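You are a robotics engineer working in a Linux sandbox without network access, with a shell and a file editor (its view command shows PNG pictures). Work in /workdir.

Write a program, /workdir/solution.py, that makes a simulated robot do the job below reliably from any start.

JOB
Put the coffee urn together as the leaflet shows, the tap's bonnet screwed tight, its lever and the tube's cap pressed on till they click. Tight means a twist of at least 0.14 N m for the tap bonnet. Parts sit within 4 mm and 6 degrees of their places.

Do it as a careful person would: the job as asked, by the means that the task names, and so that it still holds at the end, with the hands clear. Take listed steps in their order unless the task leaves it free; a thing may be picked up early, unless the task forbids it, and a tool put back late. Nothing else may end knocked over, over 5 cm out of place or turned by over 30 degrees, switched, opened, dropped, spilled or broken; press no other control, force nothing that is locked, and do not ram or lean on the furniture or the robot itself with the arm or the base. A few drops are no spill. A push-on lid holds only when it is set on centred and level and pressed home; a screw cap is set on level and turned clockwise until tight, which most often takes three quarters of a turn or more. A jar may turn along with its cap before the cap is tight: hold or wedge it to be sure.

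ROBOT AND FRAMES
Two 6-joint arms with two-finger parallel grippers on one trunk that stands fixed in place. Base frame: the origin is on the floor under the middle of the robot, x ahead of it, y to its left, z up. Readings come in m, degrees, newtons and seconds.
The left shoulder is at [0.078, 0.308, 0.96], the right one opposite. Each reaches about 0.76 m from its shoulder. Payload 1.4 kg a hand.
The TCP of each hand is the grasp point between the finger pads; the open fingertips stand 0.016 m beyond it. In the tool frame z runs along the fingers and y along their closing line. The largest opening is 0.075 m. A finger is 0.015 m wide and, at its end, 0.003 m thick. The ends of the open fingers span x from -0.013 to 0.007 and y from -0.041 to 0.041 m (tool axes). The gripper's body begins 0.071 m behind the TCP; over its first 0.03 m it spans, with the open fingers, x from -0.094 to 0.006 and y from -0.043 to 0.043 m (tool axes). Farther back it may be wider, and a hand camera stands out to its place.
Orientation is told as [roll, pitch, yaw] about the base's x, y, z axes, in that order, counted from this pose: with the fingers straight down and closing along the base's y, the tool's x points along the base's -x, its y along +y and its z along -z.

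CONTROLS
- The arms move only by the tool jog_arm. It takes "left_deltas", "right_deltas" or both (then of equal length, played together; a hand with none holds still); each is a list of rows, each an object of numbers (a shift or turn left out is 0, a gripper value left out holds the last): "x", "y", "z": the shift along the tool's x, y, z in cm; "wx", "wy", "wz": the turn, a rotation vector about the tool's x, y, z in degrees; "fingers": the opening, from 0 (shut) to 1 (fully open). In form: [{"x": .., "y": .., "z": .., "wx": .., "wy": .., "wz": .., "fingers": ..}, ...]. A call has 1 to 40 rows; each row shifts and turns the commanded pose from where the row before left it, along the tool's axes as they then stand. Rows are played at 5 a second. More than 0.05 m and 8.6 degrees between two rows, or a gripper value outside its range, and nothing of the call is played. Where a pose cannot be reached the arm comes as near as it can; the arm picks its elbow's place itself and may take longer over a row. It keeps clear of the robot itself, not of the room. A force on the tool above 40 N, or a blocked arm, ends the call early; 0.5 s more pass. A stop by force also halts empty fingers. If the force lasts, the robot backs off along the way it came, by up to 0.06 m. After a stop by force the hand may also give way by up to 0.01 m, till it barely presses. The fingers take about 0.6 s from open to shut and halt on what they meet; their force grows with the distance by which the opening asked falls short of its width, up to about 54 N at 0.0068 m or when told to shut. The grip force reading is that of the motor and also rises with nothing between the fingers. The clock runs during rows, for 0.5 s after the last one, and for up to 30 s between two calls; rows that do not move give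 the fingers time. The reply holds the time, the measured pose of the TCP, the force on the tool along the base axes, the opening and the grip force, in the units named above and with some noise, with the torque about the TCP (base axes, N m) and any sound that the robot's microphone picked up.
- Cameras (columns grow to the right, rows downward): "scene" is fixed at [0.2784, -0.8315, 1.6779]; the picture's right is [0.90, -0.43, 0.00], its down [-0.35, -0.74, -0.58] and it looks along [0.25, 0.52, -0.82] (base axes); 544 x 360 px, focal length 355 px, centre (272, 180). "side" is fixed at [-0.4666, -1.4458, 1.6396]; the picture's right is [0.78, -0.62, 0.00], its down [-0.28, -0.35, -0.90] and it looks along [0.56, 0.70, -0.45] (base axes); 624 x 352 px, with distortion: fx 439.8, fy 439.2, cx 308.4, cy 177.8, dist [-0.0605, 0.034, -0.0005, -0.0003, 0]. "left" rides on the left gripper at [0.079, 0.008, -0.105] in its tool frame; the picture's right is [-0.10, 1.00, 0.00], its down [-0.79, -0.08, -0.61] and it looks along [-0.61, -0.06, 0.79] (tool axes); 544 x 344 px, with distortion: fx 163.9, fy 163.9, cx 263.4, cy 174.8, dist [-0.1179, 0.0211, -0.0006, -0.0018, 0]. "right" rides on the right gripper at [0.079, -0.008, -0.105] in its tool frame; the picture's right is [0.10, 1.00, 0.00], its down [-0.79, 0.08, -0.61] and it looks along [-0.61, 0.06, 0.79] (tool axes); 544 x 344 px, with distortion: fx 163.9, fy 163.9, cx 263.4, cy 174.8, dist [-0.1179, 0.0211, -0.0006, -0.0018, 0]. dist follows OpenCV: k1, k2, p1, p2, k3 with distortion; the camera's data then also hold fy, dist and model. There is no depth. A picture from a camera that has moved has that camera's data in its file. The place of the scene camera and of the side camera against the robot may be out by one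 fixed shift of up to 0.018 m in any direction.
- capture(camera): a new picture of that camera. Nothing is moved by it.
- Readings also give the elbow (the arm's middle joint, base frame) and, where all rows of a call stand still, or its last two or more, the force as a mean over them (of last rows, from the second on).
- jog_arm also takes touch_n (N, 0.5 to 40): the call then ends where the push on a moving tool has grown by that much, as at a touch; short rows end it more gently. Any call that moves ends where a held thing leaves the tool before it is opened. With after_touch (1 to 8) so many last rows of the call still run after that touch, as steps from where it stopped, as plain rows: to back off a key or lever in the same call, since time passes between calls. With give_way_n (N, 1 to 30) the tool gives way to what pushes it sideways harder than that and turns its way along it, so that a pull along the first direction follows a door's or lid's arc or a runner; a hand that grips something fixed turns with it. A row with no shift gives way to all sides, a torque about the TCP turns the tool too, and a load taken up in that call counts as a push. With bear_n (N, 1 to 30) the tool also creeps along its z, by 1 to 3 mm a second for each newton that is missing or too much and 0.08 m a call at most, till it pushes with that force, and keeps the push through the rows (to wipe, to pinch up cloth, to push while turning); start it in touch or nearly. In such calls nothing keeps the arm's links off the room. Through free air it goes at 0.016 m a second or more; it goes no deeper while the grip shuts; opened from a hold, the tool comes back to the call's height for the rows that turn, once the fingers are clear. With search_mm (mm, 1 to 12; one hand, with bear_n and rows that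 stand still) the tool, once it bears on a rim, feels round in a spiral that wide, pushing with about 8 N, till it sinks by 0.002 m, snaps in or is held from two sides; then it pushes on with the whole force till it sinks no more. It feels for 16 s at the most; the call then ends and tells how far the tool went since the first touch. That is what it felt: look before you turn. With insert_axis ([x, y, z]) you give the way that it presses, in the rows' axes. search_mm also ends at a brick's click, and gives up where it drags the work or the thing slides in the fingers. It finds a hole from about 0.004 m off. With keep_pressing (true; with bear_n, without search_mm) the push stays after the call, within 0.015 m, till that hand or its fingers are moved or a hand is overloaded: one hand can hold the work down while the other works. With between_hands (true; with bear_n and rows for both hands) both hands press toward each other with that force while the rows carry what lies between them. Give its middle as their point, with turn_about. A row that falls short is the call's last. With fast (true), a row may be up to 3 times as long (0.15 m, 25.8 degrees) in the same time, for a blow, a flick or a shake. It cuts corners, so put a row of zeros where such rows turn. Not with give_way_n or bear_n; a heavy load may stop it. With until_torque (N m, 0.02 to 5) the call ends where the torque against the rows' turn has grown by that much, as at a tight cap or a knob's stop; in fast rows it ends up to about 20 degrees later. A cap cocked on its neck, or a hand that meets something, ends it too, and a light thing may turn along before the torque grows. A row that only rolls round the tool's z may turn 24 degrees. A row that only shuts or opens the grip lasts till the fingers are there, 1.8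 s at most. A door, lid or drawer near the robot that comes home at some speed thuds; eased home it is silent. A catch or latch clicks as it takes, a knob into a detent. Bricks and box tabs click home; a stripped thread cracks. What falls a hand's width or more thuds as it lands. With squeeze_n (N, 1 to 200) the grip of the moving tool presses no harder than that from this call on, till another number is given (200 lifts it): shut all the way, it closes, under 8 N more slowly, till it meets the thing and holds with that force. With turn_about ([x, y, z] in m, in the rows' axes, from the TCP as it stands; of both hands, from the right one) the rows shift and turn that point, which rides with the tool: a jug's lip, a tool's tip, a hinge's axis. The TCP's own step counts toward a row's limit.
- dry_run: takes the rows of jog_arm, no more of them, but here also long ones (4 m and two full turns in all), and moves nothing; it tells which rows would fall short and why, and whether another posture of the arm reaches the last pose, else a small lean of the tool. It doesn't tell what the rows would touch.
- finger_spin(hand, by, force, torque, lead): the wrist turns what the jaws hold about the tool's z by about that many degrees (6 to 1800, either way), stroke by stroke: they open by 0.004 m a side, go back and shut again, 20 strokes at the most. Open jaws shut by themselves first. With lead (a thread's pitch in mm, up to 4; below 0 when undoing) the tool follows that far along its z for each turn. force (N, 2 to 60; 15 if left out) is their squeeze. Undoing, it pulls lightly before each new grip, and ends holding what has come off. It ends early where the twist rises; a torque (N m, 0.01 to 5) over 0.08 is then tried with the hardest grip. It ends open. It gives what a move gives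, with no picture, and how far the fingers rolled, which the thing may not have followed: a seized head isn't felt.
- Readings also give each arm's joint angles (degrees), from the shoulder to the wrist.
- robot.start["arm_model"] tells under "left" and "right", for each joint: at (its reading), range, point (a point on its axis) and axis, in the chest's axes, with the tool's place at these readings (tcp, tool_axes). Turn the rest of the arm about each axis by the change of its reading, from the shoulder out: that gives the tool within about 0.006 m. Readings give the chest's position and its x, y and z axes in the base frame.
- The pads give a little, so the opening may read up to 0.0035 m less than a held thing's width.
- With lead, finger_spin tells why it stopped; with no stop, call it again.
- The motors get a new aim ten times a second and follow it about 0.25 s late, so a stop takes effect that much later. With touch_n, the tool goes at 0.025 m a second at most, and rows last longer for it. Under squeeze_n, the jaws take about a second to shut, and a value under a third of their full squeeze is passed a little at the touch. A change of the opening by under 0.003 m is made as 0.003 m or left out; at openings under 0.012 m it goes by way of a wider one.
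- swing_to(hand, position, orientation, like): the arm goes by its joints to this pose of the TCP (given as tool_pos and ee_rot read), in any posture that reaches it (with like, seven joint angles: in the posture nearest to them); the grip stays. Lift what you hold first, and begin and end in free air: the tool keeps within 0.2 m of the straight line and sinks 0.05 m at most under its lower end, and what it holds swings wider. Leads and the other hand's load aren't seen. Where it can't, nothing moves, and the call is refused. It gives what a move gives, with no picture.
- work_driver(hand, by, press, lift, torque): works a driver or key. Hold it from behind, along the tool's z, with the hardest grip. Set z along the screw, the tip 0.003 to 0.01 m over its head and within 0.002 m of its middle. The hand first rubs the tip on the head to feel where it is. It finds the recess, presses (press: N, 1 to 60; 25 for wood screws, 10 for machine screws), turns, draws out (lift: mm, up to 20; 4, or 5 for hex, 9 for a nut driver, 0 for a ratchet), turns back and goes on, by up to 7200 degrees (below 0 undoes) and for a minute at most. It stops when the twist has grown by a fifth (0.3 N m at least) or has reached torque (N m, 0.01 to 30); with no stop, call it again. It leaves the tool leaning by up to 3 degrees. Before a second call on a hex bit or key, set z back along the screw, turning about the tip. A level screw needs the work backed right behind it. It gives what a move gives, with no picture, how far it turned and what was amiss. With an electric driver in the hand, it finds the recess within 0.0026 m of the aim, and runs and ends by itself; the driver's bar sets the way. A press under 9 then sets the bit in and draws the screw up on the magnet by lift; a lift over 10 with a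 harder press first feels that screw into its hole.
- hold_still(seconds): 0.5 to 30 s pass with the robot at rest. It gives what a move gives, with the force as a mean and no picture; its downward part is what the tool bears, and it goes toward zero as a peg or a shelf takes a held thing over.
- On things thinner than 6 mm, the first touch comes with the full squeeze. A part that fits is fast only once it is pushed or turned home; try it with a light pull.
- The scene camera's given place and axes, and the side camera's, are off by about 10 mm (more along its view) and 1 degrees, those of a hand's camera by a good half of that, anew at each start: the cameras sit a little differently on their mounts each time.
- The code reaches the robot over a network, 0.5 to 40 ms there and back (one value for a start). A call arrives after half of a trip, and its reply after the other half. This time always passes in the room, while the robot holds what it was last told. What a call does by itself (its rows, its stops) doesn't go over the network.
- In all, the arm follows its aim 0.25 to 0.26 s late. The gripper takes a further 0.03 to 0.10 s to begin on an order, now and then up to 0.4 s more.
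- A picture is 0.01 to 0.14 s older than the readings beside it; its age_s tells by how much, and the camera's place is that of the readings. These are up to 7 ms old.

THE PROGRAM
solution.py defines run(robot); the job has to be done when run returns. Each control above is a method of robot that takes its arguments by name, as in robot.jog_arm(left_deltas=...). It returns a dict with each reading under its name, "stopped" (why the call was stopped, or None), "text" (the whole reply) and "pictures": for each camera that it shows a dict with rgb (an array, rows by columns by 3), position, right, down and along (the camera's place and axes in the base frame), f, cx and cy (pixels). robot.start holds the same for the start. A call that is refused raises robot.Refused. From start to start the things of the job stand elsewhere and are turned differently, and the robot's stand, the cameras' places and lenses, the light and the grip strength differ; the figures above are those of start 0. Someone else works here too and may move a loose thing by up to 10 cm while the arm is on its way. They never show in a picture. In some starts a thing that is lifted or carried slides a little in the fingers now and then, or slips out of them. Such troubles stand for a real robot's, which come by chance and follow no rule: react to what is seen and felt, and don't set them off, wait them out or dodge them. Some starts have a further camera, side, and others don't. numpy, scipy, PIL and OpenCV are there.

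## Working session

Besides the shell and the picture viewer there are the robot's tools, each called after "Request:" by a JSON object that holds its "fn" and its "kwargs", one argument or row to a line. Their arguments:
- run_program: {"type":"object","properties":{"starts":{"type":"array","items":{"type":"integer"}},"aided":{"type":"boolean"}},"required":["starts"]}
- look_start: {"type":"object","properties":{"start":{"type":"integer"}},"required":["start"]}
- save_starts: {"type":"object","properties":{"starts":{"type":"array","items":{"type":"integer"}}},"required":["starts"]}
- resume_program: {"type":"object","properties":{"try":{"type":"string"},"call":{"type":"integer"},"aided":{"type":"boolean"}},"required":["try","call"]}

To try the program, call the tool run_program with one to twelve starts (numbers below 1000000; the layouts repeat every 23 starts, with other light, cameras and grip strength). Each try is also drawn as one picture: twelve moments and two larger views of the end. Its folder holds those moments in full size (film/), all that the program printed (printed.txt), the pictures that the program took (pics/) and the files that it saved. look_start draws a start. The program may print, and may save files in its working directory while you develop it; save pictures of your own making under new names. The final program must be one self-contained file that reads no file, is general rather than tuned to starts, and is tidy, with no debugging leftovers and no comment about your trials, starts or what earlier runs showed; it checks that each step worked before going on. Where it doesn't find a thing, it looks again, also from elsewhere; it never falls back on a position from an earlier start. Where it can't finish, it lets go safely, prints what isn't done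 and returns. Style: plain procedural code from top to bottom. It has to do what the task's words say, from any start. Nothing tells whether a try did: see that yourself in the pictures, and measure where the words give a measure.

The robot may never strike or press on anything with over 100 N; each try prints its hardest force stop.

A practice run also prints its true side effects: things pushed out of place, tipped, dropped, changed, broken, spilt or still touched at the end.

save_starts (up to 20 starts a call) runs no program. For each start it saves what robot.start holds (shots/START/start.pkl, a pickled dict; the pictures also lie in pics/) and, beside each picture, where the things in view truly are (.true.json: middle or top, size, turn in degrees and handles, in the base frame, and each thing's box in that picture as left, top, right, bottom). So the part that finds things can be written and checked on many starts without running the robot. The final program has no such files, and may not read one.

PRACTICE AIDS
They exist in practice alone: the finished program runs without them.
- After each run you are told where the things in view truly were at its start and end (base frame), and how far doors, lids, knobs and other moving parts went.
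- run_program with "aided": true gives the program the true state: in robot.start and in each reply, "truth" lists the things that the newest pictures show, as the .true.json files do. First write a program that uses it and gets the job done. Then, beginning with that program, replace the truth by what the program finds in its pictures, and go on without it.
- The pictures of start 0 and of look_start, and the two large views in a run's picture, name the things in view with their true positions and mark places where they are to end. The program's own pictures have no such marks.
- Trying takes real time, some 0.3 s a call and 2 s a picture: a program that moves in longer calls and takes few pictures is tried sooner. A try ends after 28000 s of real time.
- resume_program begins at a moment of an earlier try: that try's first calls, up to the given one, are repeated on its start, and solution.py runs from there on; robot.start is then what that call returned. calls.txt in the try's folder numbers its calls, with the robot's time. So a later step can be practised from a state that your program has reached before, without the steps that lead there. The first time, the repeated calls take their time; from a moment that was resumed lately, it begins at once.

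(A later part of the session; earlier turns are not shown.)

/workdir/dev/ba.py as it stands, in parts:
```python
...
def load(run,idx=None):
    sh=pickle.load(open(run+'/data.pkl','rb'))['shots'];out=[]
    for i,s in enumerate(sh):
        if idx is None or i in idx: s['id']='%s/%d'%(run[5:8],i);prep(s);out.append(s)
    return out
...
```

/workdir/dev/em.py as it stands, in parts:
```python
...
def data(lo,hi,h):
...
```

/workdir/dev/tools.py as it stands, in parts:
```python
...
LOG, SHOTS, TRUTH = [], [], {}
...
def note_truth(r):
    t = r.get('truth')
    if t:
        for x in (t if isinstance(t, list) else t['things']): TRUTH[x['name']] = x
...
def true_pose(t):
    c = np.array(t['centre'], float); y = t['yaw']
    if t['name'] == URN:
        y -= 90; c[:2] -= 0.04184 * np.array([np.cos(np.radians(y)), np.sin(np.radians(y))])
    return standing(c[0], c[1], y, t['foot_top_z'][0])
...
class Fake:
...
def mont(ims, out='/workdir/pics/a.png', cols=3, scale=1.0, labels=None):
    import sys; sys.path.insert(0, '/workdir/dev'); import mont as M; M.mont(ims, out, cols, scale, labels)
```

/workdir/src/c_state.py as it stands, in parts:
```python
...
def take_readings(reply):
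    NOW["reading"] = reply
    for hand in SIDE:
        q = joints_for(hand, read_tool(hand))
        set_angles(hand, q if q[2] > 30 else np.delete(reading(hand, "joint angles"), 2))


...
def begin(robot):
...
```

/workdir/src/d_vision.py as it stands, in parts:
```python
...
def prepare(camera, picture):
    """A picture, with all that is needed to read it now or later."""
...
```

```bash
cd /workdir; cat src/c_state.py src/d_vision.py src/d_vision2.py
```

```text
# ---------------------------------------------------------------- what the program knows
#
# One Kalman filter holds the poses of the things together with the errors of the arms and the cameras. Every
# picture corrects both, so the arms grow more exact as they work.

NOW = {}      # the robot, its newest readings and joint angles, the filter's covariance
POSE = {}     # name -> pose in the axes of what carries it
ON = {}       # name -> the thing or hand that carries it; None for the room
BENT = {}     # "<hand> joints", "<hand> sag" -> six joint errors in degrees
HELD = {}     # hand -> thing
SLOTS = list(SHAPES) + ["scene camera", "side camera"] + [f"{hand} {part}" for hand in SIDE for part in ("base", "joints", "sag", "drift", "camera")]
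SLOT = {name: slice(6 * k, 6 * k + 6) for k, name in enumerate(SLOTS)}


class Trouble(Exception):
    """A step did not work."""


def doubt(across, up, tilt, spin):
    """The covariance of a pose from its standard deviations in mm and degrees."""
    return np.diag(np.r_[np.array([across, across, up]) / 1000, np.radians([tilt, tilt, spin])] ** 2)


DRIFT = doubt(0.8, 0.8, 0.15, 0.15)


def set_doubt(name, covariance):
    NOW["doubt"][SLOT[name], :] = NOW["doubt"][:, SLOT[name]] = 0
    NOW["doubt"][SLOT[name], SLOT[name]] = covariance


def add_doubt(name, covariance):
    NOW["doubt"][SLOT[name], SLOT[name]] += covariance


def believe(name, pose, covariance, on=None):
    POSE[name], ON[name] = pose, on
    set_doubt(name, covariance)


def doubt_the_robot():
    """Forget how well the arms and cameras are known."""
    for hand in SIDE:
        set_doubt(f"{hand} base", doubt(7, 4, 0.8, 0.3))
        set_doubt(f"{hand} joints", np.diag(np.square([0.7, 0.8, 0.8, 2.5, 2.5, 3.5])))
        set_doubt(f"{hand} sag", np.eye(6) * 0.5 ** 2)
        set_doubt(f"{hand} drift", DRIFT)
        set_doubt(f"{hand} camera", doubt(4, 5, 0.6, 0.6))


def call(control, **arguments):
    reply = getattr(NOW["robot"], control)(**arguments)
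    if "left_tool_pos" in reply:
        take_readings(reply)
    return reply


def take_readings(reply):
    NOW["reading"] = reply
    for hand in SIDE:
        q = joints_for(hand, read_tool(hand))
        set_angles(hand, q if q[2] > 30 else np.delete(reading(hand, "joint angles"), 2))


def set_angles(hand, q):
    """The arm stands at q now. What was learnt of its local error fades with the way it has come."""
    keep, slot = np.exp(-length(q - NOW.get(hand, q)) / 40), SLOT[f"{hand} drift"]
    POSE[f"{hand} drift"] = nudge(keep * apart(np.eye(4), POSE[f"{hand} drift"]))
    NOW["doubt"][slot, :] *= keep
    NOW["doubt"][:, slot] *= keep
    add_doubt(f"{hand} drift", (1 - keep ** 2) * DRIFT)
    NOW[hand] = q


def reading(hand, name):
    return np.array(NOW["reading"][f"{hand}_{name}"], float)


def read_tool(hand):
    roll, pitch, yaw = reading(hand, "ee_rot")
    return shift(*reading(hand, "tool_pos")) @ turn("z", yaw) @ turn("y", pitch) @ turn("x", roll) @ turn("y", 180)


def angles(hand):
    return NOW[hand]


def opening(hand):
    return float(reading(hand, "gripper_width"))


def levers(q):
    """How the six sag figures bend the six joints at angles q."""
    a = np.radians(q)
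    upper, fore, wrist = np.sin(a[..., 1]), np.sin(a[..., 1] + a[..., 2]), np.sin(a[..., 1] + a[..., 2] + a[..., 3])
    matrix = np.zeros(a.shape + (6,))
    for k, (joint, lever) in enumerate([(1, upper), (1, fore), (2, fore), (2, wrist), (3, wrist), (4, np.cos(a[..., 4]))]):
        matrix[..., joint, k] = lever
    return matrix


def true_tool(hand, q):
    """Where the tool truly is when the joints read q."""
    bent = q + BENT[f"{hand} joints"] + levers(q) @ BENT[f"{hand} sag"]
    return POSE[f"{hand} base"] @ shift(*-shoulder(hand)) @ links(hand, bent)[3] @ POSE[f"{hand} drift"]


def tool_pose(hand):
    return true_tool(hand, angles(hand))


def aim(hand, tool):
    """The joint readings at which the tool truly has this pose (one or many); nan where it is too far."""
    q = joints_for(hand, shift(*shoulder(hand)) @ inverse(POSE[f"{hand} base"]) @ tool @ inverse(POSE[f"{hand} drift"])) - BENT[f"{hand} joints"]
    return q - levers(q) @ BENT[f"{hand} sag"]


def as_read(hand, tool):
    """The pose to command so that the tool truly gets this one."""
    q = aim(hand, tool)
    return links(hand, q)[3] if np.isfinite(q).all() else tool @ inverse(tool_pose(hand)) @ read_tool(hand)


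def pose_of(name):
    if name is None:
        return np.eye(4)
    return tool_pose(name) if name in SIDE else pose_of(ON[name]) @ POSE[name]


def adjoint(pose):
    matrix = np.kron(np.eye(2), pose[:3, :3])
    matrix[:3, 3:] = np.cross(pose[:3, 3], pose[:3, :3].T).T
    return matrix


def influence(name):
    """How the errors in the filter move this thing, camera or tool, in its own axes."""
    matrix = np.zeros((6, 6 * len(SLOTS)))
    if name in SIDE:
        q, tool = angles(name), tool_pose(name)
        by_joint = apart(tool, true_tool(name, q + 0.01 * np.eye(6))).T / 0.01
        matrix[:, SLOT[f"{name} base"]] = adjoint(inverse(tool) @ POSE[f"{name} base"])
        matrix[:, SLOT[f"{name} joints"]], matrix[:, SLOT[f"{name} sag"]] = by_joint, by_joint @ levers(q)
        matrix[:, SLOT[f"{name} drift"]] = np.eye(6)
    elif name is not None:
        matrix = adjoint(inverse(POSE[name])) @ influence(ON[name])
        matrix[:, SLOT[name]] += np.eye(6)
    return matrix


def relative(origin, name):
    """The pose of one against the other, and how the errors in the filter move it."""
    pose = inverse(pose_of(origin)) @ pose_of(name)
    return pose, influence(name) - adjoint(inverse(pose)) @ influence(origin)


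def hand_over(name, carrier):
    """From now on the thing moves with this hand or thing."""
    change = np.eye(6 * len(SLOTS))
    POSE[name], change[SLOT[name]] = relative(carrier, name)
    ON[name], NOW["doubt"] = carrier, change @ NOW["doubt"] @ change.T


def correct(origin, name, measured, weight, ahead=0.0):
    """Take in a measurement of one against the other, given as a pose and a small step ahead of it.
    The weight is the inverse of its covariance and may be singular."""
    done = np.zeros(6 * len(SLOTS))
    for _ in range(3):
        pose, matrix = relative(origin, name)
        gain = NOW["doubt"] @ matrix.T @ np.linalg.solve(weight @ matrix @ NOW["doubt"] @ matrix.T + np.eye(6), weight)
        step = gain @ (matrix @ done - apart(measured, pose) + ahead) - done
        done += step
        for key in POSE:
            POSE[key] = POSE[key] @ nudge(step[SLOT[key]])
        for key in BENT:
            BENT[key] = BENT[key] + step[SLOT[key]]
    NOW["doubt"] -= gain @ matrix @ NOW["doubt"]
    NOW["doubt"] = (NOW["doubt"] + NOW["doubt"].T) / 2


def camera_place(picture):
    pose = shift(*picture["position"])
    pose[:3, :3] = Rotation.from_matrix(np.c_[picture["right"], picture["down"], picture["along"]]).as_matrix()
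    return pose


def begin(robot):
    for store in (NOW, POSE, ON, BENT, HELD):
        store.clear()
    NOW.update(robot=robot, doubt=np.zeros((6 * len(SLOTS),) * 2))
    for hand in SIDE:
        POSE[f"{hand} base"], POSE[f"{hand} drift"] = shift(*shoulder(hand)), np.eye(4)
        BENT[f"{hand} joints"], BENT[f"{hand} sag"] = np.zeros(6), np.zeros(6)
    take_readings(robot.start)
    for camera, picture in robot.start["pictures"].items():
        if camera in SIDE:
            POSE[f"{camera} camera"], ON[f"{camera} camera"] = inverse(read_tool(camera)) @ camera_place(picture), camera
        elif f"{camera} camera" in SLOT:
            believe(f"{camera} camera", camera_place(picture), doubt(13, 18, 1, 1))
    doubt_the_robot()


# ---------------------------------------------------------------- edges in pictures

def project(picture, points):
    """Pixels of points given in the camera's axes; far outside the picture for what it cannot see."""
    depth = np.maximum(points[..., 2], 1e-3)
    x, y = points[..., 0] / depth, points[..., 1] / depth
    k1, k2, p1, p2, k3 = map(float, picture.get("dist", np.zeros(5)))
    r = np.minimum(x * x + y * y, 9)
    scale = 1 + r * (k1 + r * (k2 + r * k3))
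    u = (x * scale + 2 * p1 * x * y + p2 * (r + 2 * x * x)) * picture["f"] + (picture["cx"] - 0.5)
    v = (y * scale + 2 * p2 * x * y + p1 * (r + 2 * y * y)) * picture.get("fy", picture["f"]) + (picture["cy"] - 0.5)
    return np.clip(np.stack([u, v], -1), -9000, 9000)


def colours(image, pixels):
    flat = pixels.reshape(-1, 2).astype(np.float32)
    grid = np.resize(flat, (len(flat) // 1000 + 1, min(len(flat), 1000) or 1, 2))
    values = cv2.remap(image, grid, None, cv2.INTER_LINEAR)
    return values.reshape((-1,) + image.shape[2:])[:len(flat)].reshape(pixels.shape[:-1] + image.shape[2:])


def edge_samples(solids, spacing):
    """Points on the edges of solids. Each has a place, a direction and the normals of the two faces that meet there.
    A point on a round side has the axis as its place, and a radius: it goes round with the eye."""
    rows, (ex, ey, ez) = [], np.eye(3)

    def add(solid, cue, place, along, first, second, outward, rule, radius=0.0):
        place = np.atleast_2d(place)
        vectors = [np.broadcast_to(v, place.shape) @ solid["at"][:3, :3].T for v in (along, first, second, outward)]
        rows.append([carry(solid["at"], place)] + vectors + [np.full(len(place), v) for v in (cue, rule, radius)])

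    def spread(half):
        count = int(np.clip(2 * half / spacing, 2, 40))
        return ((np.arange(count) + 0.5) / count * 2 - 1)[:, None] * half

    for solid in solids:
        hx, hy, hz, radius, bore = solid["size"]
        for kind, cue in solid["edges"].items():
            rule, end = {"lip": "always", "hole": "always", "collar": "facing"}.get(kind, "contour"), -ez if kind == "bottom" else ez
            if radius < 1 and kind == "sides":
                for side in (-1, 1):
                    add(solid, cue, spread(hz) * ez, ez, ex, ex, 0 * ez, "always", side * radius)
            elif radius < 1:
                r = bore if kind == "hole" else radius
                around = np.linspace(0, 2 * np.pi, int(np.clip(2 * np.pi * r / spacing, 10, 90)), endpoint=False)[:, None]
                out = np.cos(around) * ex + np.sin(around) * ey
                add(solid, cue, r * out + hz * end, np.cross(ez, out), out, end, {"always": out, "facing": ez}.get(rule, out + end), rule)
            else:
                for out, along, a, b in ((ex, ey, hx, hy), (ey, -ex, hy, hx), (-ex, -ey, hx, hy), (-ey, ex, hy, hx)):
                    if kind == "sides":
                        add(solid, cue, a * out + b * along + spread(hz) * ez, ez, out, along, out + along, rule)
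                    else:
                        add(solid, cue, a * out + spread(b) * along + hz * end, along, out, end, out + end * (rule == "contour"), rule)
    return dict(zip(("place", "along", "first", "second", "outward", "cue", "rule", "radius"), map(np.concatenate, zip(*rows))))


def finger_edges(width):
    """The inner and outer edges of the fingertips and their ends, in the tool's axes."""
    lines = [((-6, 0, 10), (-34, 0, -29), (-1, -1, 0), 12), ((5, 4, 13), (6, 7.9, -10), (1, 1, 0), 10), ((4.8, 0.8, 16), (4.8, 2.2, 16), (0, 0, 1), 3)]
    rows = []
    for a, b, outward, count in lines:
        for side in (-1, 1):
            place = (np.linspace(a, b, count) + [0, 500 * width, 0]) * [1, side, 1] / 1000
            along, out = np.tile(unit(place[-1] - place[0]), (count, 1)), np.tile(np.multiply(outward, [1.0, side, 1]), (count, 1))
            rows.append([place, along, out, out, out] + [np.full(count, v) for v in (DARK, "always", 0.0)])
    return dict(zip(("place", "along", "first", "second", "outward", "cue", "rule", "radius"), map(np.concatenate, zip(*rows))))


def outline(samples, poses):
    """The edge points of a thing at these poses in the camera's axes: their places in the thing's axes, the outward
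    direction square to the edge and the line of sight, and whether the edge shows."""
    sight = inverse(poses)[..., None, :3, 3].astype(np.float32) - samples["place"].astype(np.float32)
    along, radius = samples["along"].astype(np.float32), samples["radius"][:, None].astype(np.float32)
    toward = sight - (sight * along).sum(-1, keepdims=True) * along
    cosine = np.minimum(np.abs(radius) / (length(toward)[..., None] + 1e-9), 1)
    toward = unit(toward)
    square = np.cross(along, toward)
    out = cosine * toward + np.sign(radius) * np.sqrt(1 - cosine ** 2) * square
    first, second = (sight * samples["first"]).sum(-1) > 0, (sight * samples["second"]).sum(-1) > 0
    shows = np.where(samples["rule"] == "contour", first != second, (samples["rule"] == "always") | first)
    outward = square * np.sign((square * (out + samples["outward"].astype(np.float32))).sum(-1, keepdims=True))
    return samples["place"].astype(np.float32) + np.abs(radius) * out, outward, shows


def contrast(step, level, cue):
    """How well a step in colour across an edge agrees with the cue."""
    return np.where(cue == ANY, length(step) / 2.5, (step * CUES[cue]).sum(-1)) / (level + 30)


def edge_scores(picture, samples, poses, reach):
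    """For each pose and edge point, -0.5 to 1 for how well an edge within reach (pixels) agrees, and whether it shows."""
    places, outward, shows = outline(samples, poses)
    poses = poses.astype(np.float32)
    points = carry(poses, places)
    across = outward @ np.swapaxes(poses[..., :3, :3], -1, -2) * (length(points)[..., None] * np.float32(reach / picture["f"]))
    pixels = project(picture, points - across), project(picture, points + across)
    inner, outer = (colours(picture["soft" if reach > 2 else "fine"], p) for p in pixels)
    shows &= (colours(picture["clear"], pixels[0]) > 250) & (colours(picture["clear"], pixels[1]) > 250)
    return np.clip(contrast(outer - inner, (inner + outer).mean(-1) / 2, samples["cue"]) / 0.22, -0.5, 1), shows


def hidden(solids, eye, points):
    """Which points lie behind one of the solids, seen from the eye."""
    back, size = solids
    start = carry(back, eye[None])
    way = carry(back, points) - start
    way = np.where(np.abs(way) < 1e-9, 1e-9, way)
    a, b = (-size[:, None, :3] - start) / way, (size[:, None, :3] - start) / way
    near, far = np.maximum(np.minimum(a, b).max(-1), 0), np.minimum(np.maximum(a, b).min(-1), 1 - 0.003 / length(way))
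    square, middle = (way[..., :2] ** 2).sum(-1), -(way[..., :2] * start[..., :2]).sum(-1)
    middle /= square
    miss = (start[..., :2] ** 2).sum(-1) - square * middle ** 2
    outer, inner = (np.sqrt(np.maximum(np.maximum(size[:, k, None], 0) ** 2 - miss, 0) / square) for k in (3, 4))
    near, far = np.maximum(near, middle - outer), np.minimum(far, middle + outer)
    return ((near < far) & ((near < middle - inner) | (far > middle + inner))).any(0)


def unhidden(picture, name, samples, pose):
    """Which edge points no thing or arm hides, for a pose of the thing in the camera's axes."""
    if name in SIDE:
        return np.ones(len(samples["cue"]), bool)
    places, outward, _ = outline(samples, pose)
    points, camera = carry(pose, places + 0.0005 * outward), pose_of(picture["camera"])
    others = {other: pose_of(other) for other in SHAPES if other in POSE and other != name}
    arms = [solid for hand in SIDE if ON[picture["camera"]] != hand for solid in arm_solids(hand, angles(hand))]
    return ~hidden(solids_of({**others, name: camera @ pose}, arms), camera[:3, 3], carry(camera, points))


def mask_the_hand(picture, grow=2):
    """Blank out the picture's border and the camera's own gripper."""
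    clear = np.zeros(picture["rgb"].shape[:2], np.uint8)
    clear[3:-3, 3:-3] = 255
    if ON[picture["camera"]] in SIDE:
        half = 500 * picture["width"]
        finger = np.array([(5, 0, 16), (-4, 0, 16), (5, 3, 16), (6, 16, -32), (6, 24, -50), (6, 24, -76), (-62, 0, -58), (6, 0, -70)]) + [0, half, 0]
        body = [(x, y, z) for x in (-94, 6) for y in (-46, 46) for z in (-60, -105)] + [(-15, y, -135) for y in (-30, 30)]
        for corners in (finger, finger * [1, -1, 1], np.array(body)):
            dense = np.concatenate([np.linspace(a, corners, 4).reshape(-1, 3) for a in corners]) / 1000
            hull = cv2.convexHull(np.round(project(picture, carry(inverse(POSE[picture["camera"]]), dense))).astype(np.int32))
            cv2.fillConvexPoly(clear, hull, 0)
            cv2.polylines(clear, [hull], True, 0, 2 * grow)
    picture["clear"] = clear


def prepare(camera, picture):
    """A picture, with all that is needed to read it now or later."""
    image = picture["rgb"].astype(np.float32)
    picture = dict(picture, camera=f"{camera} camera", angles={hand: angles(hand) for hand in SIDE}, width=opening(camera) if camera in SIDE else 0,
                   fine=cv2.GaussianBlur(image, (0, 0), 0.6), soft=cv2.GaussianBlur(image, (0, 0), 1.4))
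    green = picture["soft"] @ CUES[GREY] / (picture["soft"].mean(2) + 30)
    picture["bare"] = (green > 0.5 * np.percentile(green, 88)).astype(np.float32)
    mask_the_hand(picture)
    return picture


def photograph(camera):
    return prepare(camera, call("capture", camera=camera)["pictures"][camera])


def motion_in_picture(picture, pose, places):
    """The pixels of points on a thing, and how they move with small shifts and turns of the thing."""
    pixels = project(picture, carry(pose @ nudge(np.r_[np.zeros((1, 6)), 1e-5 * np.eye(6)]), places.astype(float)))
    return pixels[0], np.moveaxis(pixels[1:] - pixels[0], 0, -1) / 1e-5


def nearest_edges(picture, pixels, normals, cue, reach):
    """How far along each normal the edge lies (pixels), and its strength."""
    steps = np.arange(-reach - 1.5, reach + 1.6, 0.5)
    line = pixels[:, None] + steps[:, None] * normals[:, None]
    profile = sum(colours(picture["fine"], line + k * normals[:, None, ::-1] * [-1, 1]) for k in (-0.8, 0, 0.8)) / 3
    strength = contrast(profile[:, 2:] - profile[:, :-2], profile.mean((1, 2))[:, None], cue[:, None])
    peak = (strength[:, 1:-1] >= strength[:, 2:]) & (strength[:, 1:-1] > strength[:, :-2])
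    merit = peak * np.clip(strength[:, 1:-1], 0, 0.25) ** 0.7 * np.exp(-0.5 * (steps[2:-2] / (0.8 * reach)) ** 2)
    best = merit.argmax(1)
    before, at, after = (strength[np.arange(len(best)), best + k] for k in range(3))
    found = merit.max(1) > 0
    return found * (steps[2:-2][best] + 0.25 * (before - after) / np.minimum(before - 2 * at + after, -1e-9)), found * at


def fit(picture, name, expected, covariance, solids=None):
    """Fit the edges of a thing (or of a hand's fingers) to a picture, near its expected pose in the camera's axes.
    Gives the measured pose, its weight, the share of the edge points that agree and their number; None if too little shows."""
    if name in SIDE:
        samples = finger_edges(picture["width"])
        picture = dict(picture, clear=np.full_like(picture["clear"], 255))
    else:
        solids = solids or SHAPES[name]
        gap = min(length(carry(expected, np.array([s["at"][:3, 3] for s in solids]))))
        samples = edge_samples(solids, 2.5 * max(gap, 0.1) / picture["f"])
    prior = np.linalg.inv(covariance + doubt(0.01, 0.01, 0.001, 0.001))

    def showing(pose):
        keep = edge_scores(picture, samples, pose, 1)[1]
        keep = keep & unhidden(picture, name, samples, pose) if keep.any() else keep
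        return {key: value[keep] for key, value in samples.items()}

    best, cloud, part = np.zeros(6), covariance, showing(expected)
    for round_ in range(6):
        if len(part["cue"]) < 8:
            return None
        motion = motion_in_picture(picture, expected @ nudge(best), outline(part, expected)[0])[1]
        spread = np.sqrt(np.einsum("nij,jk,nik->n", motion, cloud, motion).mean())
        if spread < 1.0:
            break
        few = {key: value[::len(value) // 70 + 1] for key, value in part.items()}
        guesses = np.r_[[best], RANDOM.multivariate_normal(best, cloud * 1.5, int(np.clip(200 * spread, 300, 2500)), check_valid="ignore")]
        scores, shows = edge_scores(picture, few, expected @ nudge(guesses), np.clip(spread / 2.5, 1.3, 4))
        order = np.argsort(-(scores * shows).mean(1) + 0.006 * np.einsum("ki,ij,kj->k", guesses, prior, guesses))
        elite = guesses[order[:15]]
        best, cloud = elite[0], 0.35 * (elite - elite[0]).T @ (elite - elite[0]) / 15 + 0.06 * cloud
        part = showing(expected @ nudge(best)) if round_ < 2 else part

    for reach in (3.5, 2.5, 2):
        pose = expected @ nudge(best)
        part = showing(pose)
        if len(part["cue"]) < 8:
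            return None
        places, outward, _ = outline(part, pose)
        pixels, motion = motion_in_picture(picture, pose, places)
        normals = unit(np.einsum("nij,nj->ni", motion[..., :3], part["along"]))[:, ::-1] * [-1, 1]
        normals *= np.sign(np.einsum("ni,nij,nj->n", normals, motion[..., :3], outward))[:, None]
        offset, strength = nearest_edges(picture, pixels, normals, part["cue"], reach)
        # The seventh unknown lets all edges lie a little too far out or in, as blur makes them.
        slope = np.c_[np.einsum("ni,nij->nj", normals, motion), np.ones(len(offset))]
        step, pull = np.zeros(7), np.diag([0.0] * 6 + [1 / 0.35 ** 2])
        for _ in range(4):
            weights = np.clip((strength - 0.025) / 0.08, 0, 1) / (1 + ((offset - slope @ step) / (reach / 3)) ** 2) / (0.25 + len(offset) / 100)
            normal = (slope.T * weights) @ slope + pull
            step = np.linalg.solve(normal + np.pad(prior, (0, 1)), (slope.T * weights) @ offset - np.r_[prior @ best, 0])
        best = apart(expected, pose @ nudge(step[:6]))
    weight = normal[:6, :6] - np.outer(normal[6, :6], normal[6, :6]) / normal[6, 6]
    loose = np.linalg.solve(normal + np.pad(prior, (0, 1)) * 1e-3, (slope.T * weights) @ (offset - slope @ step))
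    agree = (np.abs(offset - slope @ step) < 1.0) & (strength > 0.035)
    return dict(pose=expected @ nudge(best), ahead=loose[:6], weight=weight, share=agree.mean(), count=len(agree), surprise=best @ prior @ best)


# ---------------------------------------------------------------- finding and following the things

def trial(picture, name, more=0.0, solids=None):
    """Fit a thing where the filter expects it, with more doubt about its own pose."""
    expected, matrix = relative(picture["camera"], name)
    return fit(picture, name, expected, matrix @ NOW["doubt"] @ matrix.T + more, solids)


def accept(picture, name, found):
    measured = found["pose"]
    weight = np.linalg.solve(found["weight"] @ doubt(0.2, 0.2, 0.1, 0.1) + np.eye(6), found["weight"])
    correct(picture["camera"], name, measured, weight, found["ahead"])
```

```bash
cd /workdir; cat src/e_motion.py src/f_survey.py dev/tools.py dev/load.py dev/lay.py dev/mont.py
```

```text
# ---------------------------------------------------------------- keeping clear

def solids_of(poses, more=()):
    """The solids of these things, as the inverses of their poses and their sizes."""
    solids = [(pose @ s["at"], s["size"]) for name, pose in poses.items() for s in SHAPES[name]]
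    solids += [(s["at"], s["size"]) for s in more]
    return inverse(np.array([s[0] for s in solids])), np.array([s[1] for s in solids])


def distances(solids, points):
    """From each point to the nearest solid; negative inside."""
    back, size = solids
    flat = points.reshape(-1, 3)
    low, high = flat.min(0), flat.max(0)
    centres = -np.einsum("sji,sj->si", back[:, :3, :3], back[:, :3, 3])
    near = length(centres - np.clip(centres, low, high)) < length(size[:, :3]) + 0.1
    back, size = back[near].astype(np.float32), size[near].astype(np.float32)[..., None]
    x, y, z = (np.abs(back[:, k, :3] @ flat.T.astype(np.float32) + back[:, k, 3:]) for k in range(3))
    r = np.sqrt(x * x + y * y)
    side = np.maximum(np.maximum(x - size[:, 0], y - size[:, 1]), np.maximum(r - size[:, 3], size[:, 4] - r))
    z -= size[:, 2]
    gap = np.sqrt(np.maximum(side, 0) ** 2 + np.maximum(z, 0) ** 2) + np.minimum(np.maximum(side, z), 0)
    return gap.min(0, initial=0.1).reshape(points.shape[:-1])


def skin(name):
    """Small balls all over a thing, in its own axes."""
    points = []
    for solid in SHAPES[name]:
        hx, hy, hz, radius, _ = solid["size"]
        around = np.linspace(0, 2 * np.pi, max(4, int(min(radius, 0.1) * 360)), endpoint=False)
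        ring = [(radius * np.cos(a), radius * np.sin(a)) for a in around] if radius < 1 else [(i * hx, j * hy) for i in (-1, 1) for j in (-1, 1)]
        levels = np.linspace(-hz, hz, int(hz / 0.012) + 2) if hz > 0.003 else [-hz]
        points.append(carry(solid["at"], np.array([(x, y, z) for x, y in ring for z in levels])))
    points = np.concatenate(points)
    return np.c_[points, np.zeros(len(points))]


SKINS = {name: skin(name) for name in SHAPES}


def placed_things(without=()):
    return {name: pose_of(name) for name in SHAPES if name in POSE and name not in HELD.values() and name not in without}


def arm_balls(hand, q, tool_balls):
    """Centres and radii of the balls of an arm, from the forearm on, at joint angles q."""
    frames = links(hand, q)[1:3] + (true_tool(hand, q),)
    groups = ARM_BALLS[1:] + [tool_balls]
    return np.concatenate([carry(f, g[:, :3]) for f, g in zip(frames, groups)], -2), np.concatenate([g[:, 3] for g in groups])


def tool_balls(hand, width=None, load=True):
    balls = hand_balls(opening(hand) if width is None else width)
    if load and hand in HELD:
        balls = np.r_[balls, np.c_[carry(POSE[HELD[hand]], SKINS[HELD[hand]][:, :3]), SKINS[HELD[hand]][:, 3]]]
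    return balls


def arm_solids(hand, q):
    """An arm as a few solids, for the other arm to keep clear of."""
    upper, fore, wrist, tool = links(hand, q)
    return [tube(50, -50, 310, at=upper), tube(45, 0, 285, at=fore @ shift(z=0.06) @ turn("y", 90)), block(65, 38, -38, 80, at=wrist @ shift(0.03)),
            block(52, 60, -170, -45, at=tool @ shift(-0.044)), block(20, 50, -45, 16, at=tool @ shift(-0.012)), block(50, 25, -135, -85, at=tool @ shift(0.055))]


def room(hand, without=()):
    """All that this arm has to keep clear of."""
    return solids_of(placed_things(without), SURROUNDINGS + arm_solids(OTHER[hand], angles(OTHER[hand])))


def clearance(hand, q, solids, balls):
    """How far the arm stays from the solids and from its own upper arm, for each set of joint angles."""
    q = np.atleast_2d(q)
    result = np.full(len(q), -1.0)
    usable = np.flatnonzero(slack(q) > 0)
    for part in np.array_split(usable, len(usable) // 40 + 1) if len(usable) else ():
        centres, radii = arm_balls(hand, q[part], balls)
        result[part] = (distances(solids, centres) - radii).min(1)
        own = carry(inverse(links(hand, q[part])[0]), centres[:, 9:])
        own[..., 2] -= np.clip(own[..., 2], -0.05, UPPER_ARM)
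        result[part] = np.minimum(result[part], (length(own) - radii[9:]).min(1) - 0.06)
    return result


def between(a, b, step=1.5):
    return np.linspace(a, b, int(np.abs(b - a).max() / step) + 2)


def route(hand, start, goal, solids, balls, margin):
    """Waypoints in joint space from start to goal that keep the margin, or None (two trees grown toward each other)."""
    at_ends = clearance(hand, np.array([start, goal]), solids, balls)

    def free_share(a, b):
        line = between(a, b)
        need = np.minimum(margin, np.min([gap - 0.002 + 0.0006 * np.abs(line - end).max(1) for gap, end in zip(at_ends, (start, goal))], 0))
        for k in range(0, len(line), 20):
            bad = np.flatnonzero(clearance(hand, line[k:k + 20], solids, balls) < need[k:k + 20])
            if len(bad):
                return max(0, k + bad[0] - 2) / (len(line) - 1)
        return 1.0

    def grow(tree, toward):
        nearest = int(np.argmin([length(node - toward) for node, _ in tree]))
        share = free_share(tree[nearest][0], toward)
        if share > 0:
            tree.append((tree[nearest][0] + share * (toward - tree[nearest][0]), nearest))
        return share

    def branch(tree):
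        nodes, k = [], len(tree) - 1
        while k is not None:
            nodes.append(tree[k][0])
            k = tree[k][1]
        return nodes

    trees = [[(start, None)], [(goal, None)]]
    if grow(trees[0], goal) == 1:
        return [goal]
    for attempt in range(600):
        mine, theirs = trees[attempt % 2], trees[1 - attempt % 2]
        near = start + RANDOM.uniform() * (goal - start) if attempt % 4 < 2 else mine[RANDOM.integers(len(mine))][0]
        sample = np.clip(near + RANDOM.normal([0, -8, -4, 0, 0, 0], [12, 16, 16, 16, 10, 14]) * (1 + attempt / 200), LOW + 3, HIGH - 3)
        if grow(mine, sample) > 0 and grow(theirs, mine[-1][0]) == 1:
            break
    else:
        return None
    path = branch(trees[0])[::-1] + branch(trees[1])[1:]
    for _ in range(25):
        i, j = np.sort(RANDOM.uniform(0, len(path) - 1, 2))
        a, b = (path[int(k)] + k % 1 * (path[int(k) + 1] - path[int(k)]) for k in (i, j))
        if int(i) < int(j) and free_share(a, b) == 1:
            path = path[:int(i) + 1] + [a, b] + path[int(j) + 1:]
    kept = [start]
    for node, after in zip(path[1:], path[2:]):
        if free_share(kept[-1], after) < 1:
            kept.append(node)
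    return kept[1:] + [goal]


# ---------------------------------------------------------------- moving

def rows_along(poses):
    steps = [apart(a, b) for a, b in zip(poses, poses[1:])]
    return [dict(zip(("x", "y", "z", "wx", "wy", "wz"), map(float, np.r_[100 * s[:3], np.degrees(s[3:])]))) for s in steps]


def jog(hand, rows, **options):
    """Play the rows; the reply of the last call."""
    for k in range(0, len(rows), 40):
        reply = call("jog_arm", **{f"{hand}_deltas": rows[k:k + 40]}, **options)
        if reply["stopped"]:
            break
    return reply


def follow(hand, waypoints, pace=1.0):
    """Go through waypoints in joint space, starting and ending gently."""
    q = np.concatenate([between(a, b, 0.25) for a, b in zip([angles(hand)] + waypoints, waypoints)])
    tools = links(hand, q)[3]
    moved = np.diff(tools, axis=0)
    cost = np.maximum(length(moved[:, :3, 3]) / 0.04, np.linalg.norm(moved[:, :3, :3], axis=(1, 2)) / 0.185) / pace
    cost = np.r_[0, np.cumsum(cost)]
    marks = np.r_[0, np.linspace(0.4, cost[-1] - 0.4, int(cost[-1]) + 2), cost[-1]] if cost[-1] > 1 else np.array([0, 0.5, 1]) * cost[-1]
    q = np.stack([np.interp(marks, cost, column) for column in q.T], 1)
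    return jog(hand, rows_along(links(hand, q)[3]) + [{}])


def travel(hand, goal, margin=0.02, without=()):
    """Take the arm round everything to these joint angles."""
    solids, balls = room(hand, without), tool_balls(hand)
    for _ in range(3):
        if np.abs(angles(hand) - goal).max() < 1.5:
            return
        path = route(hand, angles(hand), goal, solids, balls, margin) or route(hand, angles(hand), goal, solids, balls, margin / 2)
        if path is None:
            raise Trouble(f"the {hand} arm finds no free way")
        reply = follow(hand, path, 0.7 if hand in HELD else 1.0)
        if reply["stopped"]:
            raise Trouble(f"the {hand} arm was stopped: {reply['stopped']}")


def slide(hand, goal, step=0.02, degrees=5, rest=1, **options):
    """Take the true tool straight to a pose."""
    start, way = tool_pose(hand), apart(tool_pose(hand), goal)
    count = int(max(length(way[:3]) / step, np.degrees(length(way[3:])) / degrees)) + 1
    poses = [as_read(hand, start @ nudge(way * k / count)) for k in range(1, count + 1)]
    return jog(hand, rows_along([read_tool(hand)] + poses) + [{}] * rest, **options)


def set_fingers(hand, width, **options):
    return jog(hand, [{"fingers": float(np.clip(width / OPEN, 0, 1))}], **options)


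# ---------------------------------------------------------------- looking round

def station(hand, outward):
    """Joint angles high above all things, from which the hand's camera looks down over the table."""
    tool = shift(*shoulder(hand)) @ turn("z", SIDE[hand] * outward) @ shift(0.29, 0, 0.15) @ pointing(0, 24)
    return joints_for(hand, tool)


def look_round(outward_angles):
    """Pictures from both hands, each at these stations."""
    pictures = []
    for hand in SIDE:
        travel(hand, station(hand, outward_angles[-1]))
    for hand in SIDE:
        for outward in outward_angles:
            travel(hand, station(hand, outward))
            jog(hand, [{}])
            pictures.append(photograph(hand))
    return pictures
# ---- development helpers (exec'd after the source parts)
import pickle, time
np.set_printoptions(precision=4, suppress=True, linewidth=170)
LOG, SHOTS, TRUTH = [], [], {}
_call = call
def note_truth(r):
    t = r.get('truth')
    if t:
        for x in (t if isinstance(t, list) else t['things']): TRUTH[x['name']] = x
def call(control, **k):
    r = _call(control, **k); note_truth(r)
    LOG.append((len(LOG) + 1, control, k, {a: b for a, b in r.items() if a != 'pictures'}))
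    if control == 'capture':
        p = dict(r['pictures'][k['camera']])
        p.update(cam=k['camera'], n=len(LOG), tag=NOW.get('tag', ''), read={a: b for a, b in NOW['reading'].items() if a not in ('pictures', 'truth', 'text', 'arm_model')}, truth=dict(TRUTH), held=dict(HELD), pose={a: b.copy() for a, b in POSE.items()})
        SHOTS.append(p)
    return r
def shot(cam, tag=''):
    NOW['tag'] = tag; return call('capture', camera=cam)['pictures'][cam]
def true_pose(t):
    c = np.array(t['centre'], float); y = t['yaw']
    if t['name'] == URN:
        y -= 90; c[:2] -= 0.04184 * np.array([np.cos(np.radians(y)), np.sin(np.radians(y))])
    return standing(c[0], c[1], y, t['foot_top_z'][0])
def use_truth():
    for n, t in TRUTH.items():
        if n in SHAPES and n not in HELD.values(): believe(n, true_pose(t), doubt(0.5, 0.2, 0.1, 0.5))
def show(hand, tag=''):
    r = NOW['reading']
    extra = [l for l in r['text'].split('\n') if not l.startswith(('left_', 'right_', 'chest', 'time', 'left joints', 'right joints'))]
    print(len(LOG), tag, 't', r['time'], 'p', reading(hand, 'tool_pos'), 'F', r.get(hand + '_mean force', r[hand + '_ft_force']), 'T', r[hand + '_torque'], 'w', r[hand + '_gripper_width'], r[hand + '_gripper_force'], r['stopped'], extra)
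def tr(n):
    t = TRUTH[n]; print('   truth', n, true_pose(t)[:3, 3], 'yaw', t['yaw'], 'tilt', t.get('tilt'), t['foot_top_z'])
def experiment(robot, main):
    begin(robot); note_truth(robot.start)
    try: main()
    finally: pickle.dump(dict(log=LOG, shots=SHOTS, start=dict(robot.start)), open('data.pkl', 'wb'))
CAM0 = {h: np.array(m) for h, m in dict(
    left=[[-0.10, -0.79, -0.61, 0.0794], [1.0, -0.08, -0.06, 0.0068], [0, -0.61, 0.79, -0.1034], [0, 0, 0, 1]],
    right=[[0.10, -0.79, -0.61, 0.080], [1.0, 0.08, 0.06, -0.0067], [0, -0.61, 0.79, -0.105], [0, 0, 0, 1]]).items()}
def rand_view(hand, target, dist, margin=0.035, pitch=(-15, 65), down=(0, 90), n=3000, spread=0.5):
    "a random free pose from which the target is in the clear part of the picture"
    R = RANDOM
    ax = pointing(bearing(target - shoulder(hand)) + R.uniform(-110, 110, n), R.uniform(*pitch, n), R.normal(0, 18, n))
    d = unit(np.c_[R.uniform(-spread, spread, n), R.uniform(-0.7, -0.05, n), np.ones(n)]) * R.uniform(*dist, n)[:, None]
    p = carry(CAM0[hand], d); off = np.einsum('nij,nj->ni', ax[:, :3, :3], p)
    look = np.einsum('nij,nj->ni', ax[:, :3, :3], unit(p - CAM0[hand][:3, 3])); el = np.degrees(np.arcsin(-look[:, 2]))
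    ax[:, :3, 3] = target - off; q = joints_for(hand, ax)
    ok = (slack(q) > 3) & (el > down[0]) & (el < down[1]); q = q[ok]
    if len(q): q = q[clearance(hand, q, room(hand), tool_balls(hand)) > margin]
    if not len(q): return None
    q = q[:4]; return q[np.argmin(np.abs(q - angles(hand)).max(1))]
def visit(hand, target, dist, tag, **k):
    q = rand_view(hand, np.array(target), dist, **k)
    if q is None: print('no view', tag); return
    try: travel(hand, q, 0.03)
    except Trouble as e: print(tag, e); return
    jog(hand, [{}]); shot(hand, tag); use_truth()

def draw(picture, names=None, k=2.0, gamma=0.75):
    im = cv2.resize(np.clip((picture['rgb'] / 255.) ** gamma * 255, 0, 255).astype(np.uint8), None, fx=k, fy=k, interpolation=cv2.INTER_CUBIC)
    hand = ON[picture['camera']]
    for n in (names or [n for n in SHAPES if n in POSE] + ([hand] if hand else [])):
        pose = inverse(pose_of(picture['camera'])) @ pose_of(n)
        S_ = finger_edges(picture['width']) if n in SIDE else edge_samples(SHAPES[n], 3 * max(length(pose[:3, 3]), 0.1) / picture['f'])
        P, _, sh = outline(S_, pose)
        if n not in SIDE: sh = edge_scores(picture, S_, pose, 1)[1] & unhidden(picture, n, S_, pose)
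        for u in project(picture, carry(pose, P))[sh]: cv2.circle(im, tuple(((u + .5) * k * 16 - 8).astype(int)), 12, (255, 0, 255), -1, cv2.LINE_AA, 4)
    return im
class Fake:
    class Refused(Exception): pass
    def __init__(s, start): s.start = start
def mont(ims, out='/workdir/pics/a.png', cols=3, scale=1.0, labels=None):
    import sys; sys.path.insert(0, '/workdir/dev'); import mont as M; M.mont(ims, out, cols, scale, labels)
import glob as _g
for _f in sorted(_g.glob('/workdir/src/*.py'))+['/workdir/dev/tools.py']:
    exec(compile(open(_f).read(),_f,'exec'),globals())
import sys;sys.path[:0]=['/workdir/dev','/workdir']
import json,glob,numpy as np,cv2
from shapes import truth_pose
from mont import mont
def truth(s):
    T={}
    for f in glob.glob(f'/workdir/shots/{s}/**/*.true.json',recursive=True):
        d=json.load(open(f))
        for t in (d if isinstance(d,list) else d['things']): T[t['name']]=t
    return T
if __name__=='__main__':
  ims=[]
  for s in range(23):
    T=truth(s);im=np.full((230,400,3),255,np.uint8);k=260
    P=lambda p:(int(210-p[1]*k),int(290-p[0]*k))
    for h in(-.3,.3):
        for r in(.52,.7): cv2.circle(im,P((.06,h)),int(r*k),(220,220,220),1,16)
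    for n,t in T.items():
        c,y=truth_pose(t);d=np.array([np.cos(np.radians(y)),np.sin(np.radians(y)),0]);e=np.array([-d[1],d[0],0])
        if n=='coffee urn':
            cv2.circle(im,P(c),int(.092*k),(0,0,0),2,16);cv2.line(im,P(c),P(c+d*.185),(0,0,0),3,16);cv2.line(im,P(c-e*.133),P(c+e*.133),(120,120,120),1,16);cv2.circle(im,P(c+.072*d+.097*e),3,(0,0,255),-1)
        elif n in('leaflet','tap parts board'):
            a,b=np.array(t['size'][:2])/2;cv2.polylines(im,[np.array([P(c+i*a*d+j*b*e) for i,j in[(1,1),(1,-1),(-1,-1),(-1,1)]])],True,(150,100,0),1,16)
            if n=='leaflet' and s<3: print(t)
        else: cv2.circle(im,P(c),int(t['size'][0]/2*k),{'pump stem':(255,0,0),'tap bonnet':(0,150,0),'tube cap':(200,0,200)}.get(n,(0,100,200)),1,16)
    cv2.putText(im,str(s),(3,20),0,.6,(0,0,0),2);cv2.rectangle(im,(0,0),(399,229),(0,0,0));ims.append(im)
  mont(ims,'/workdir/pics/a.png',4)
import sys,pickle,cv2,numpy as np
def mont(ims,out,cols=3,scale=1.0,labels=None):
    ims=[cv2.resize(i,None,fx=scale,fy=scale,interpolation=cv2.INTER_CUBIC) if scale!=1 else i.copy() for i in ims]
    h=max(i.shape[0] for i in ims);w=max(i.shape[1] for i in ims);rows=(len(ims)+cols-1)//cols
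    W=np.zeros((h*rows,w*cols,3),np.uint8)
    for k,i in enumerate(ims):
        if i.ndim==2: i=np.dstack([i]*3)
        i=np.ascontiguousarray(i)
        if labels: cv2.putText(i,str(labels[k]),(3,14),cv2.FONT_HERSHEY_SIMPLEX,0.5,(255,255,0),1)
        W[k//cols*h:k//cols*h+i.shape[0],k%cols*w:k%cols*w+i.shape[1]]=i
    cv2.imwrite(out,W[...,::-1])
if __name__=='__main__':
    d=pickle.load(open(sys.argv[1]+'/data.pkl','rb'))
    sel=eval('np.r_[%s]'%sys.argv[2]);cols=int(sys.argv[3]);sc=float(sys.argv[4])
    S=[d['shots'][i] for i in sel if i<len(d['shots'])]
    crop=eval(sys.argv[5]) if len(sys.argv)>5 else (0,0,9999,9999)
    mont([s['rgb'][crop[1]:crop[3],crop[0]:crop[2]] for s in S],'/workdir/pics/a.png',cols,sc,['%d n%d %s'%(i,s['n'],s['tag']) for i,s in zip(sel,S)])
```

```bash
cd /workdir; python3 dev/lay.py | cut -c1-600; ls shots start0 start0/pics; ls shots/0 shots/0/pics; cat dev/fing.py
```

```text
shots:
0
1
10
11
12
13
14
15
16
17
18
19
2
20
21
22
23
24
25
26
27
28
29
3
30
31
32
33
34
35
36
37
38
39
4
5
6
7
8
9

start0:
pics

start0/pics:
000_left.json
000_left.png
000_right.json
000_right.png
000_scene.json
000_scene.png
000_side.json
000_side.png
shots/0:
pics
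start.pkl

shots/0/pics:
000_left.json
000_left.png
000_left.true.json
000_right.json
000_right.png
000_right.true.json
000_scene.json
000_scene.png
000_scene.true.json
000_side.json
000_side.png
000_side.true.json
exec(open('/workdir/dev/load.py').read())
R={h:[] for h in SIDE};ims=[];O=[]
for s in range(40):
    begin(Fake(pickle.load(open(f'/workdir/shots/{s}/start.pkl','rb'))))
    for h in SIDE:
        p=prepare(h,NOW['robot'].start['pictures'][h]);M0=POSE[h+' camera'].copy();t=time.time()
        f=trial(p,h);accept(p,h,f);R[h].append(np.r_[1000*(inverse(POSE[h+' camera'])[:3,3]-inverse(M0)[:3,3]),np.degrees(apart(M0,POSE[h+' camera'])[3:]),f['share'],f['surprise'],time.time()-t])
        pose=inverse(POSE[h+' camera']);S_=finger_edges(p['width']);P,o,_=outline(S_,pose);px,m=motion_in_picture(p,pose,P)
        n=unit(np.einsum("nij,nj->ni", m[..., :3], S_["along"]))[:, ::-1] * [-1, 1];n*=np.sign(np.einsum("ni,nij,nj->n", n, m[..., :3], o))[:, None]
        O.append(nearest_edges(p,px,n,S_['cue'],3)[0])
        if s<3: mask_the_hand(p);p['rgb']=np.where(p['clear'][...,None]==0,p['rgb']//2+60,p['rgb']).astype(np.uint8);ims.append(draw(p,[h])[260:660,240:840])
np.set_printoptions(precision=2)
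for h in SIDE: print(h,np.mean(R[h],0),np.std(R[h],0),np.min(R[h],0)[6])
print(np.median(O,0),np.std(O,0));mont(ims)
```

View /workdir/pics/a.png

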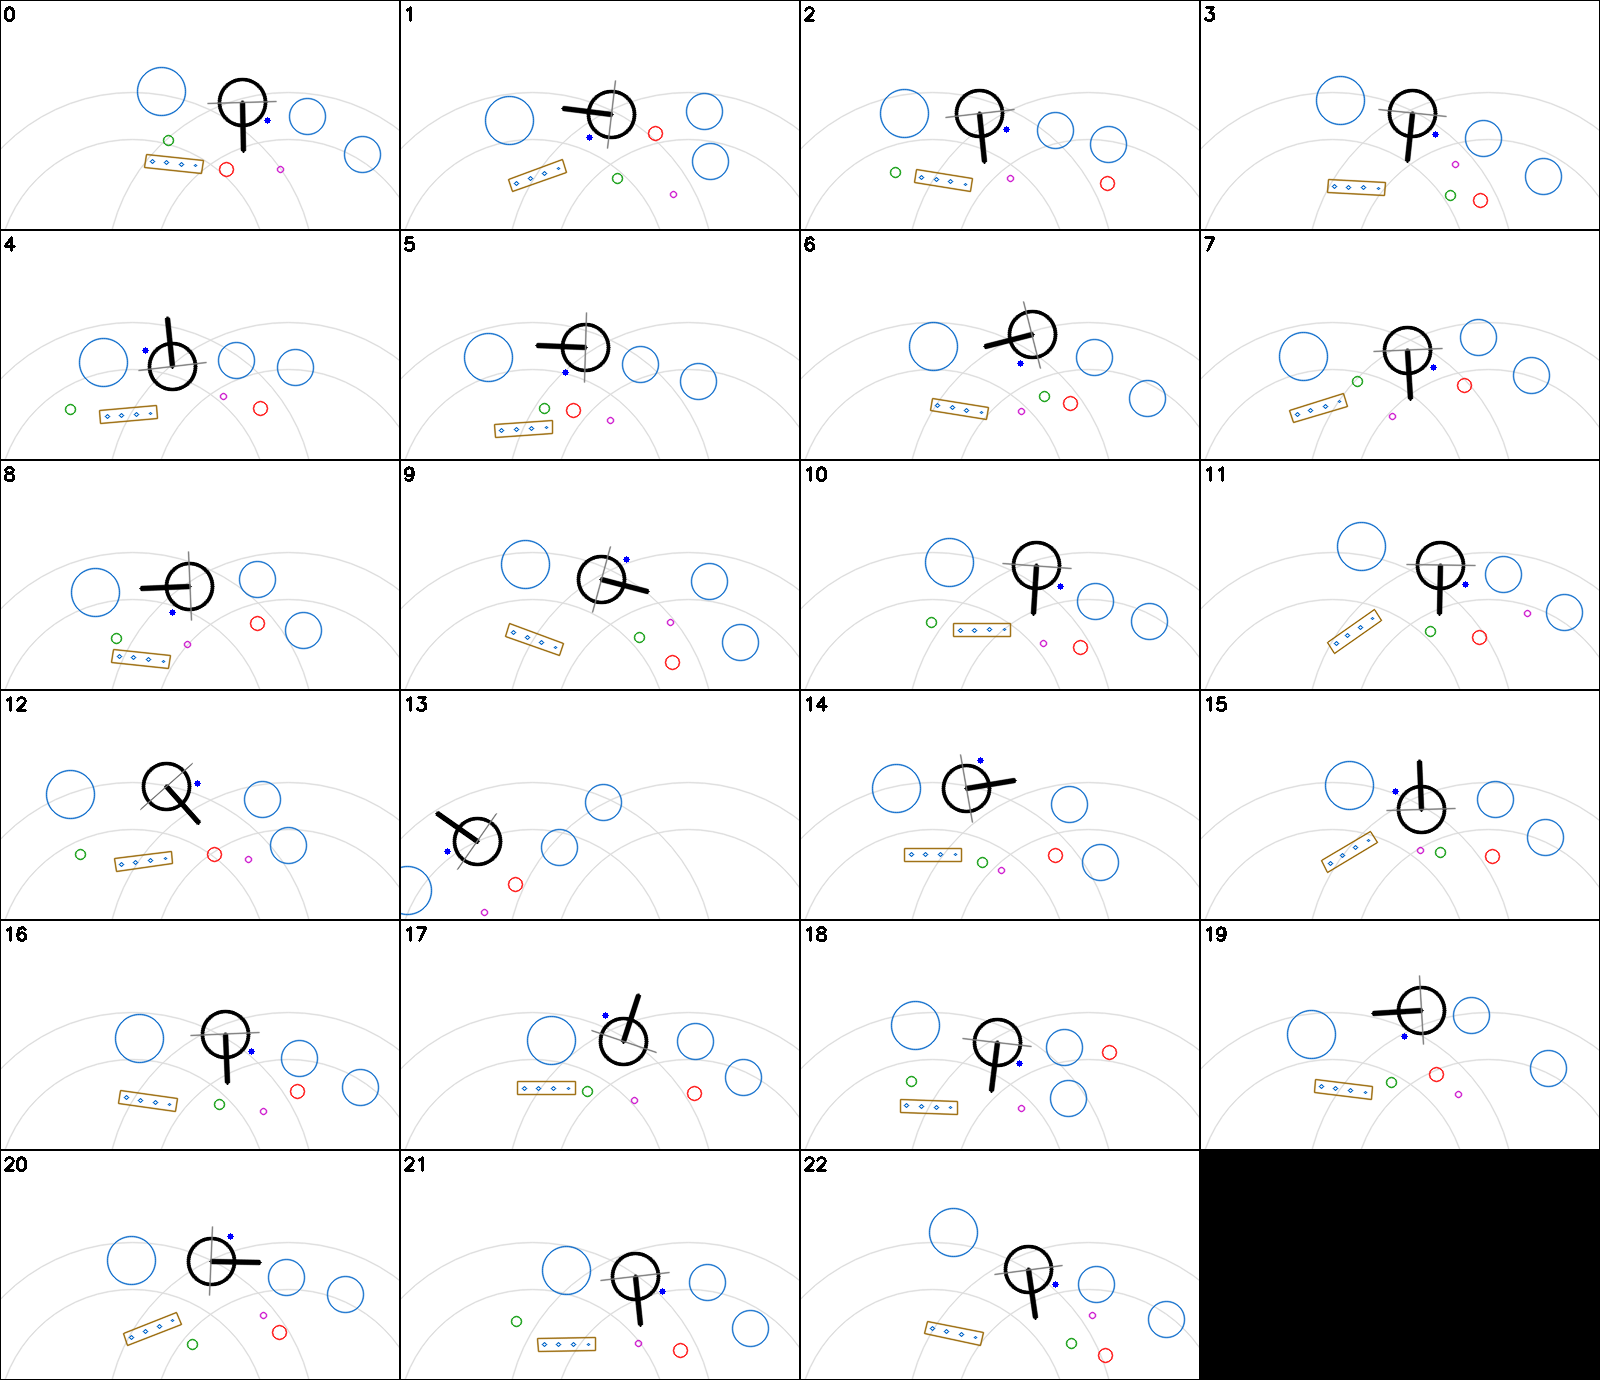

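View /workdir/start0/pics/000_scene.png

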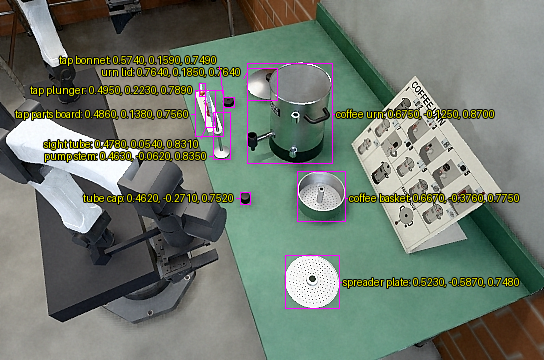

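```bash
cd /workdir; cat > dev/sv.py <<'E'
exec(open('/workdir/dev/load.py').read())
def load_run(run, idx=None):
    d=pickle.load(open(run+'/data.pkl','rb')); begin(Fake(d['start'])); TRUTH.clear(); note_truth(d['start'])
    P=[prepare(c,p) for c,p in d['start']['pictures'].items() if c in SIDE]
    F=[prepare(c,p) for c,p in d['start']['pictures'].items() if c not in SIDE]
    for i,s in enumerate(d['shots']):
        if idx is not None and i not in idx: continue
        take_readings(s['read']); P.append(prepare(s['cam'],s)); TRUTH.update(s['truth'])
    return d,P,F
E
cat > /tmp/a.py <<'E'
exec(open('/workdir/dev/sv.py').read())
d,P,F=load_run('runs/010_start4',range(6))
mont([p['rgb'] for p in P+F[:1]],cols=3)
print([ (n,true_pose(t)[:3,3]) for n,t in TRUTH.items()])
E
python3 /tmp/a.py
```

```text
[('coffee urn', array([0.5954, 0.1446, 0.74  ])), ('tap plunger', array([0.397, 0.396, 0.762])), ('tap spring', array([0.401, 0.341, 0.762])), ('sight tube', array([0.411, 0.227, 0.744])), ('pump stem', array([ 0.427, -0.193,  0.74 ])), ('coffee basket', array([ 0.612, -0.1  ,  0.74 ])), ('spreader plate', array([ 0.588, -0.328,  0.74 ])), ('urn lid', array([0.604, 0.41 , 0.74 ])), ('tap bonnet', array([0.425, 0.537, 0.74 ])), ('tap lever', array([0.406, 0.284, 0.762])), ('tube cap', array([ 0.475, -0.051,  0.74 ])), ('tap parts board', array([0.404, 0.312, 0.74 ]))]
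```

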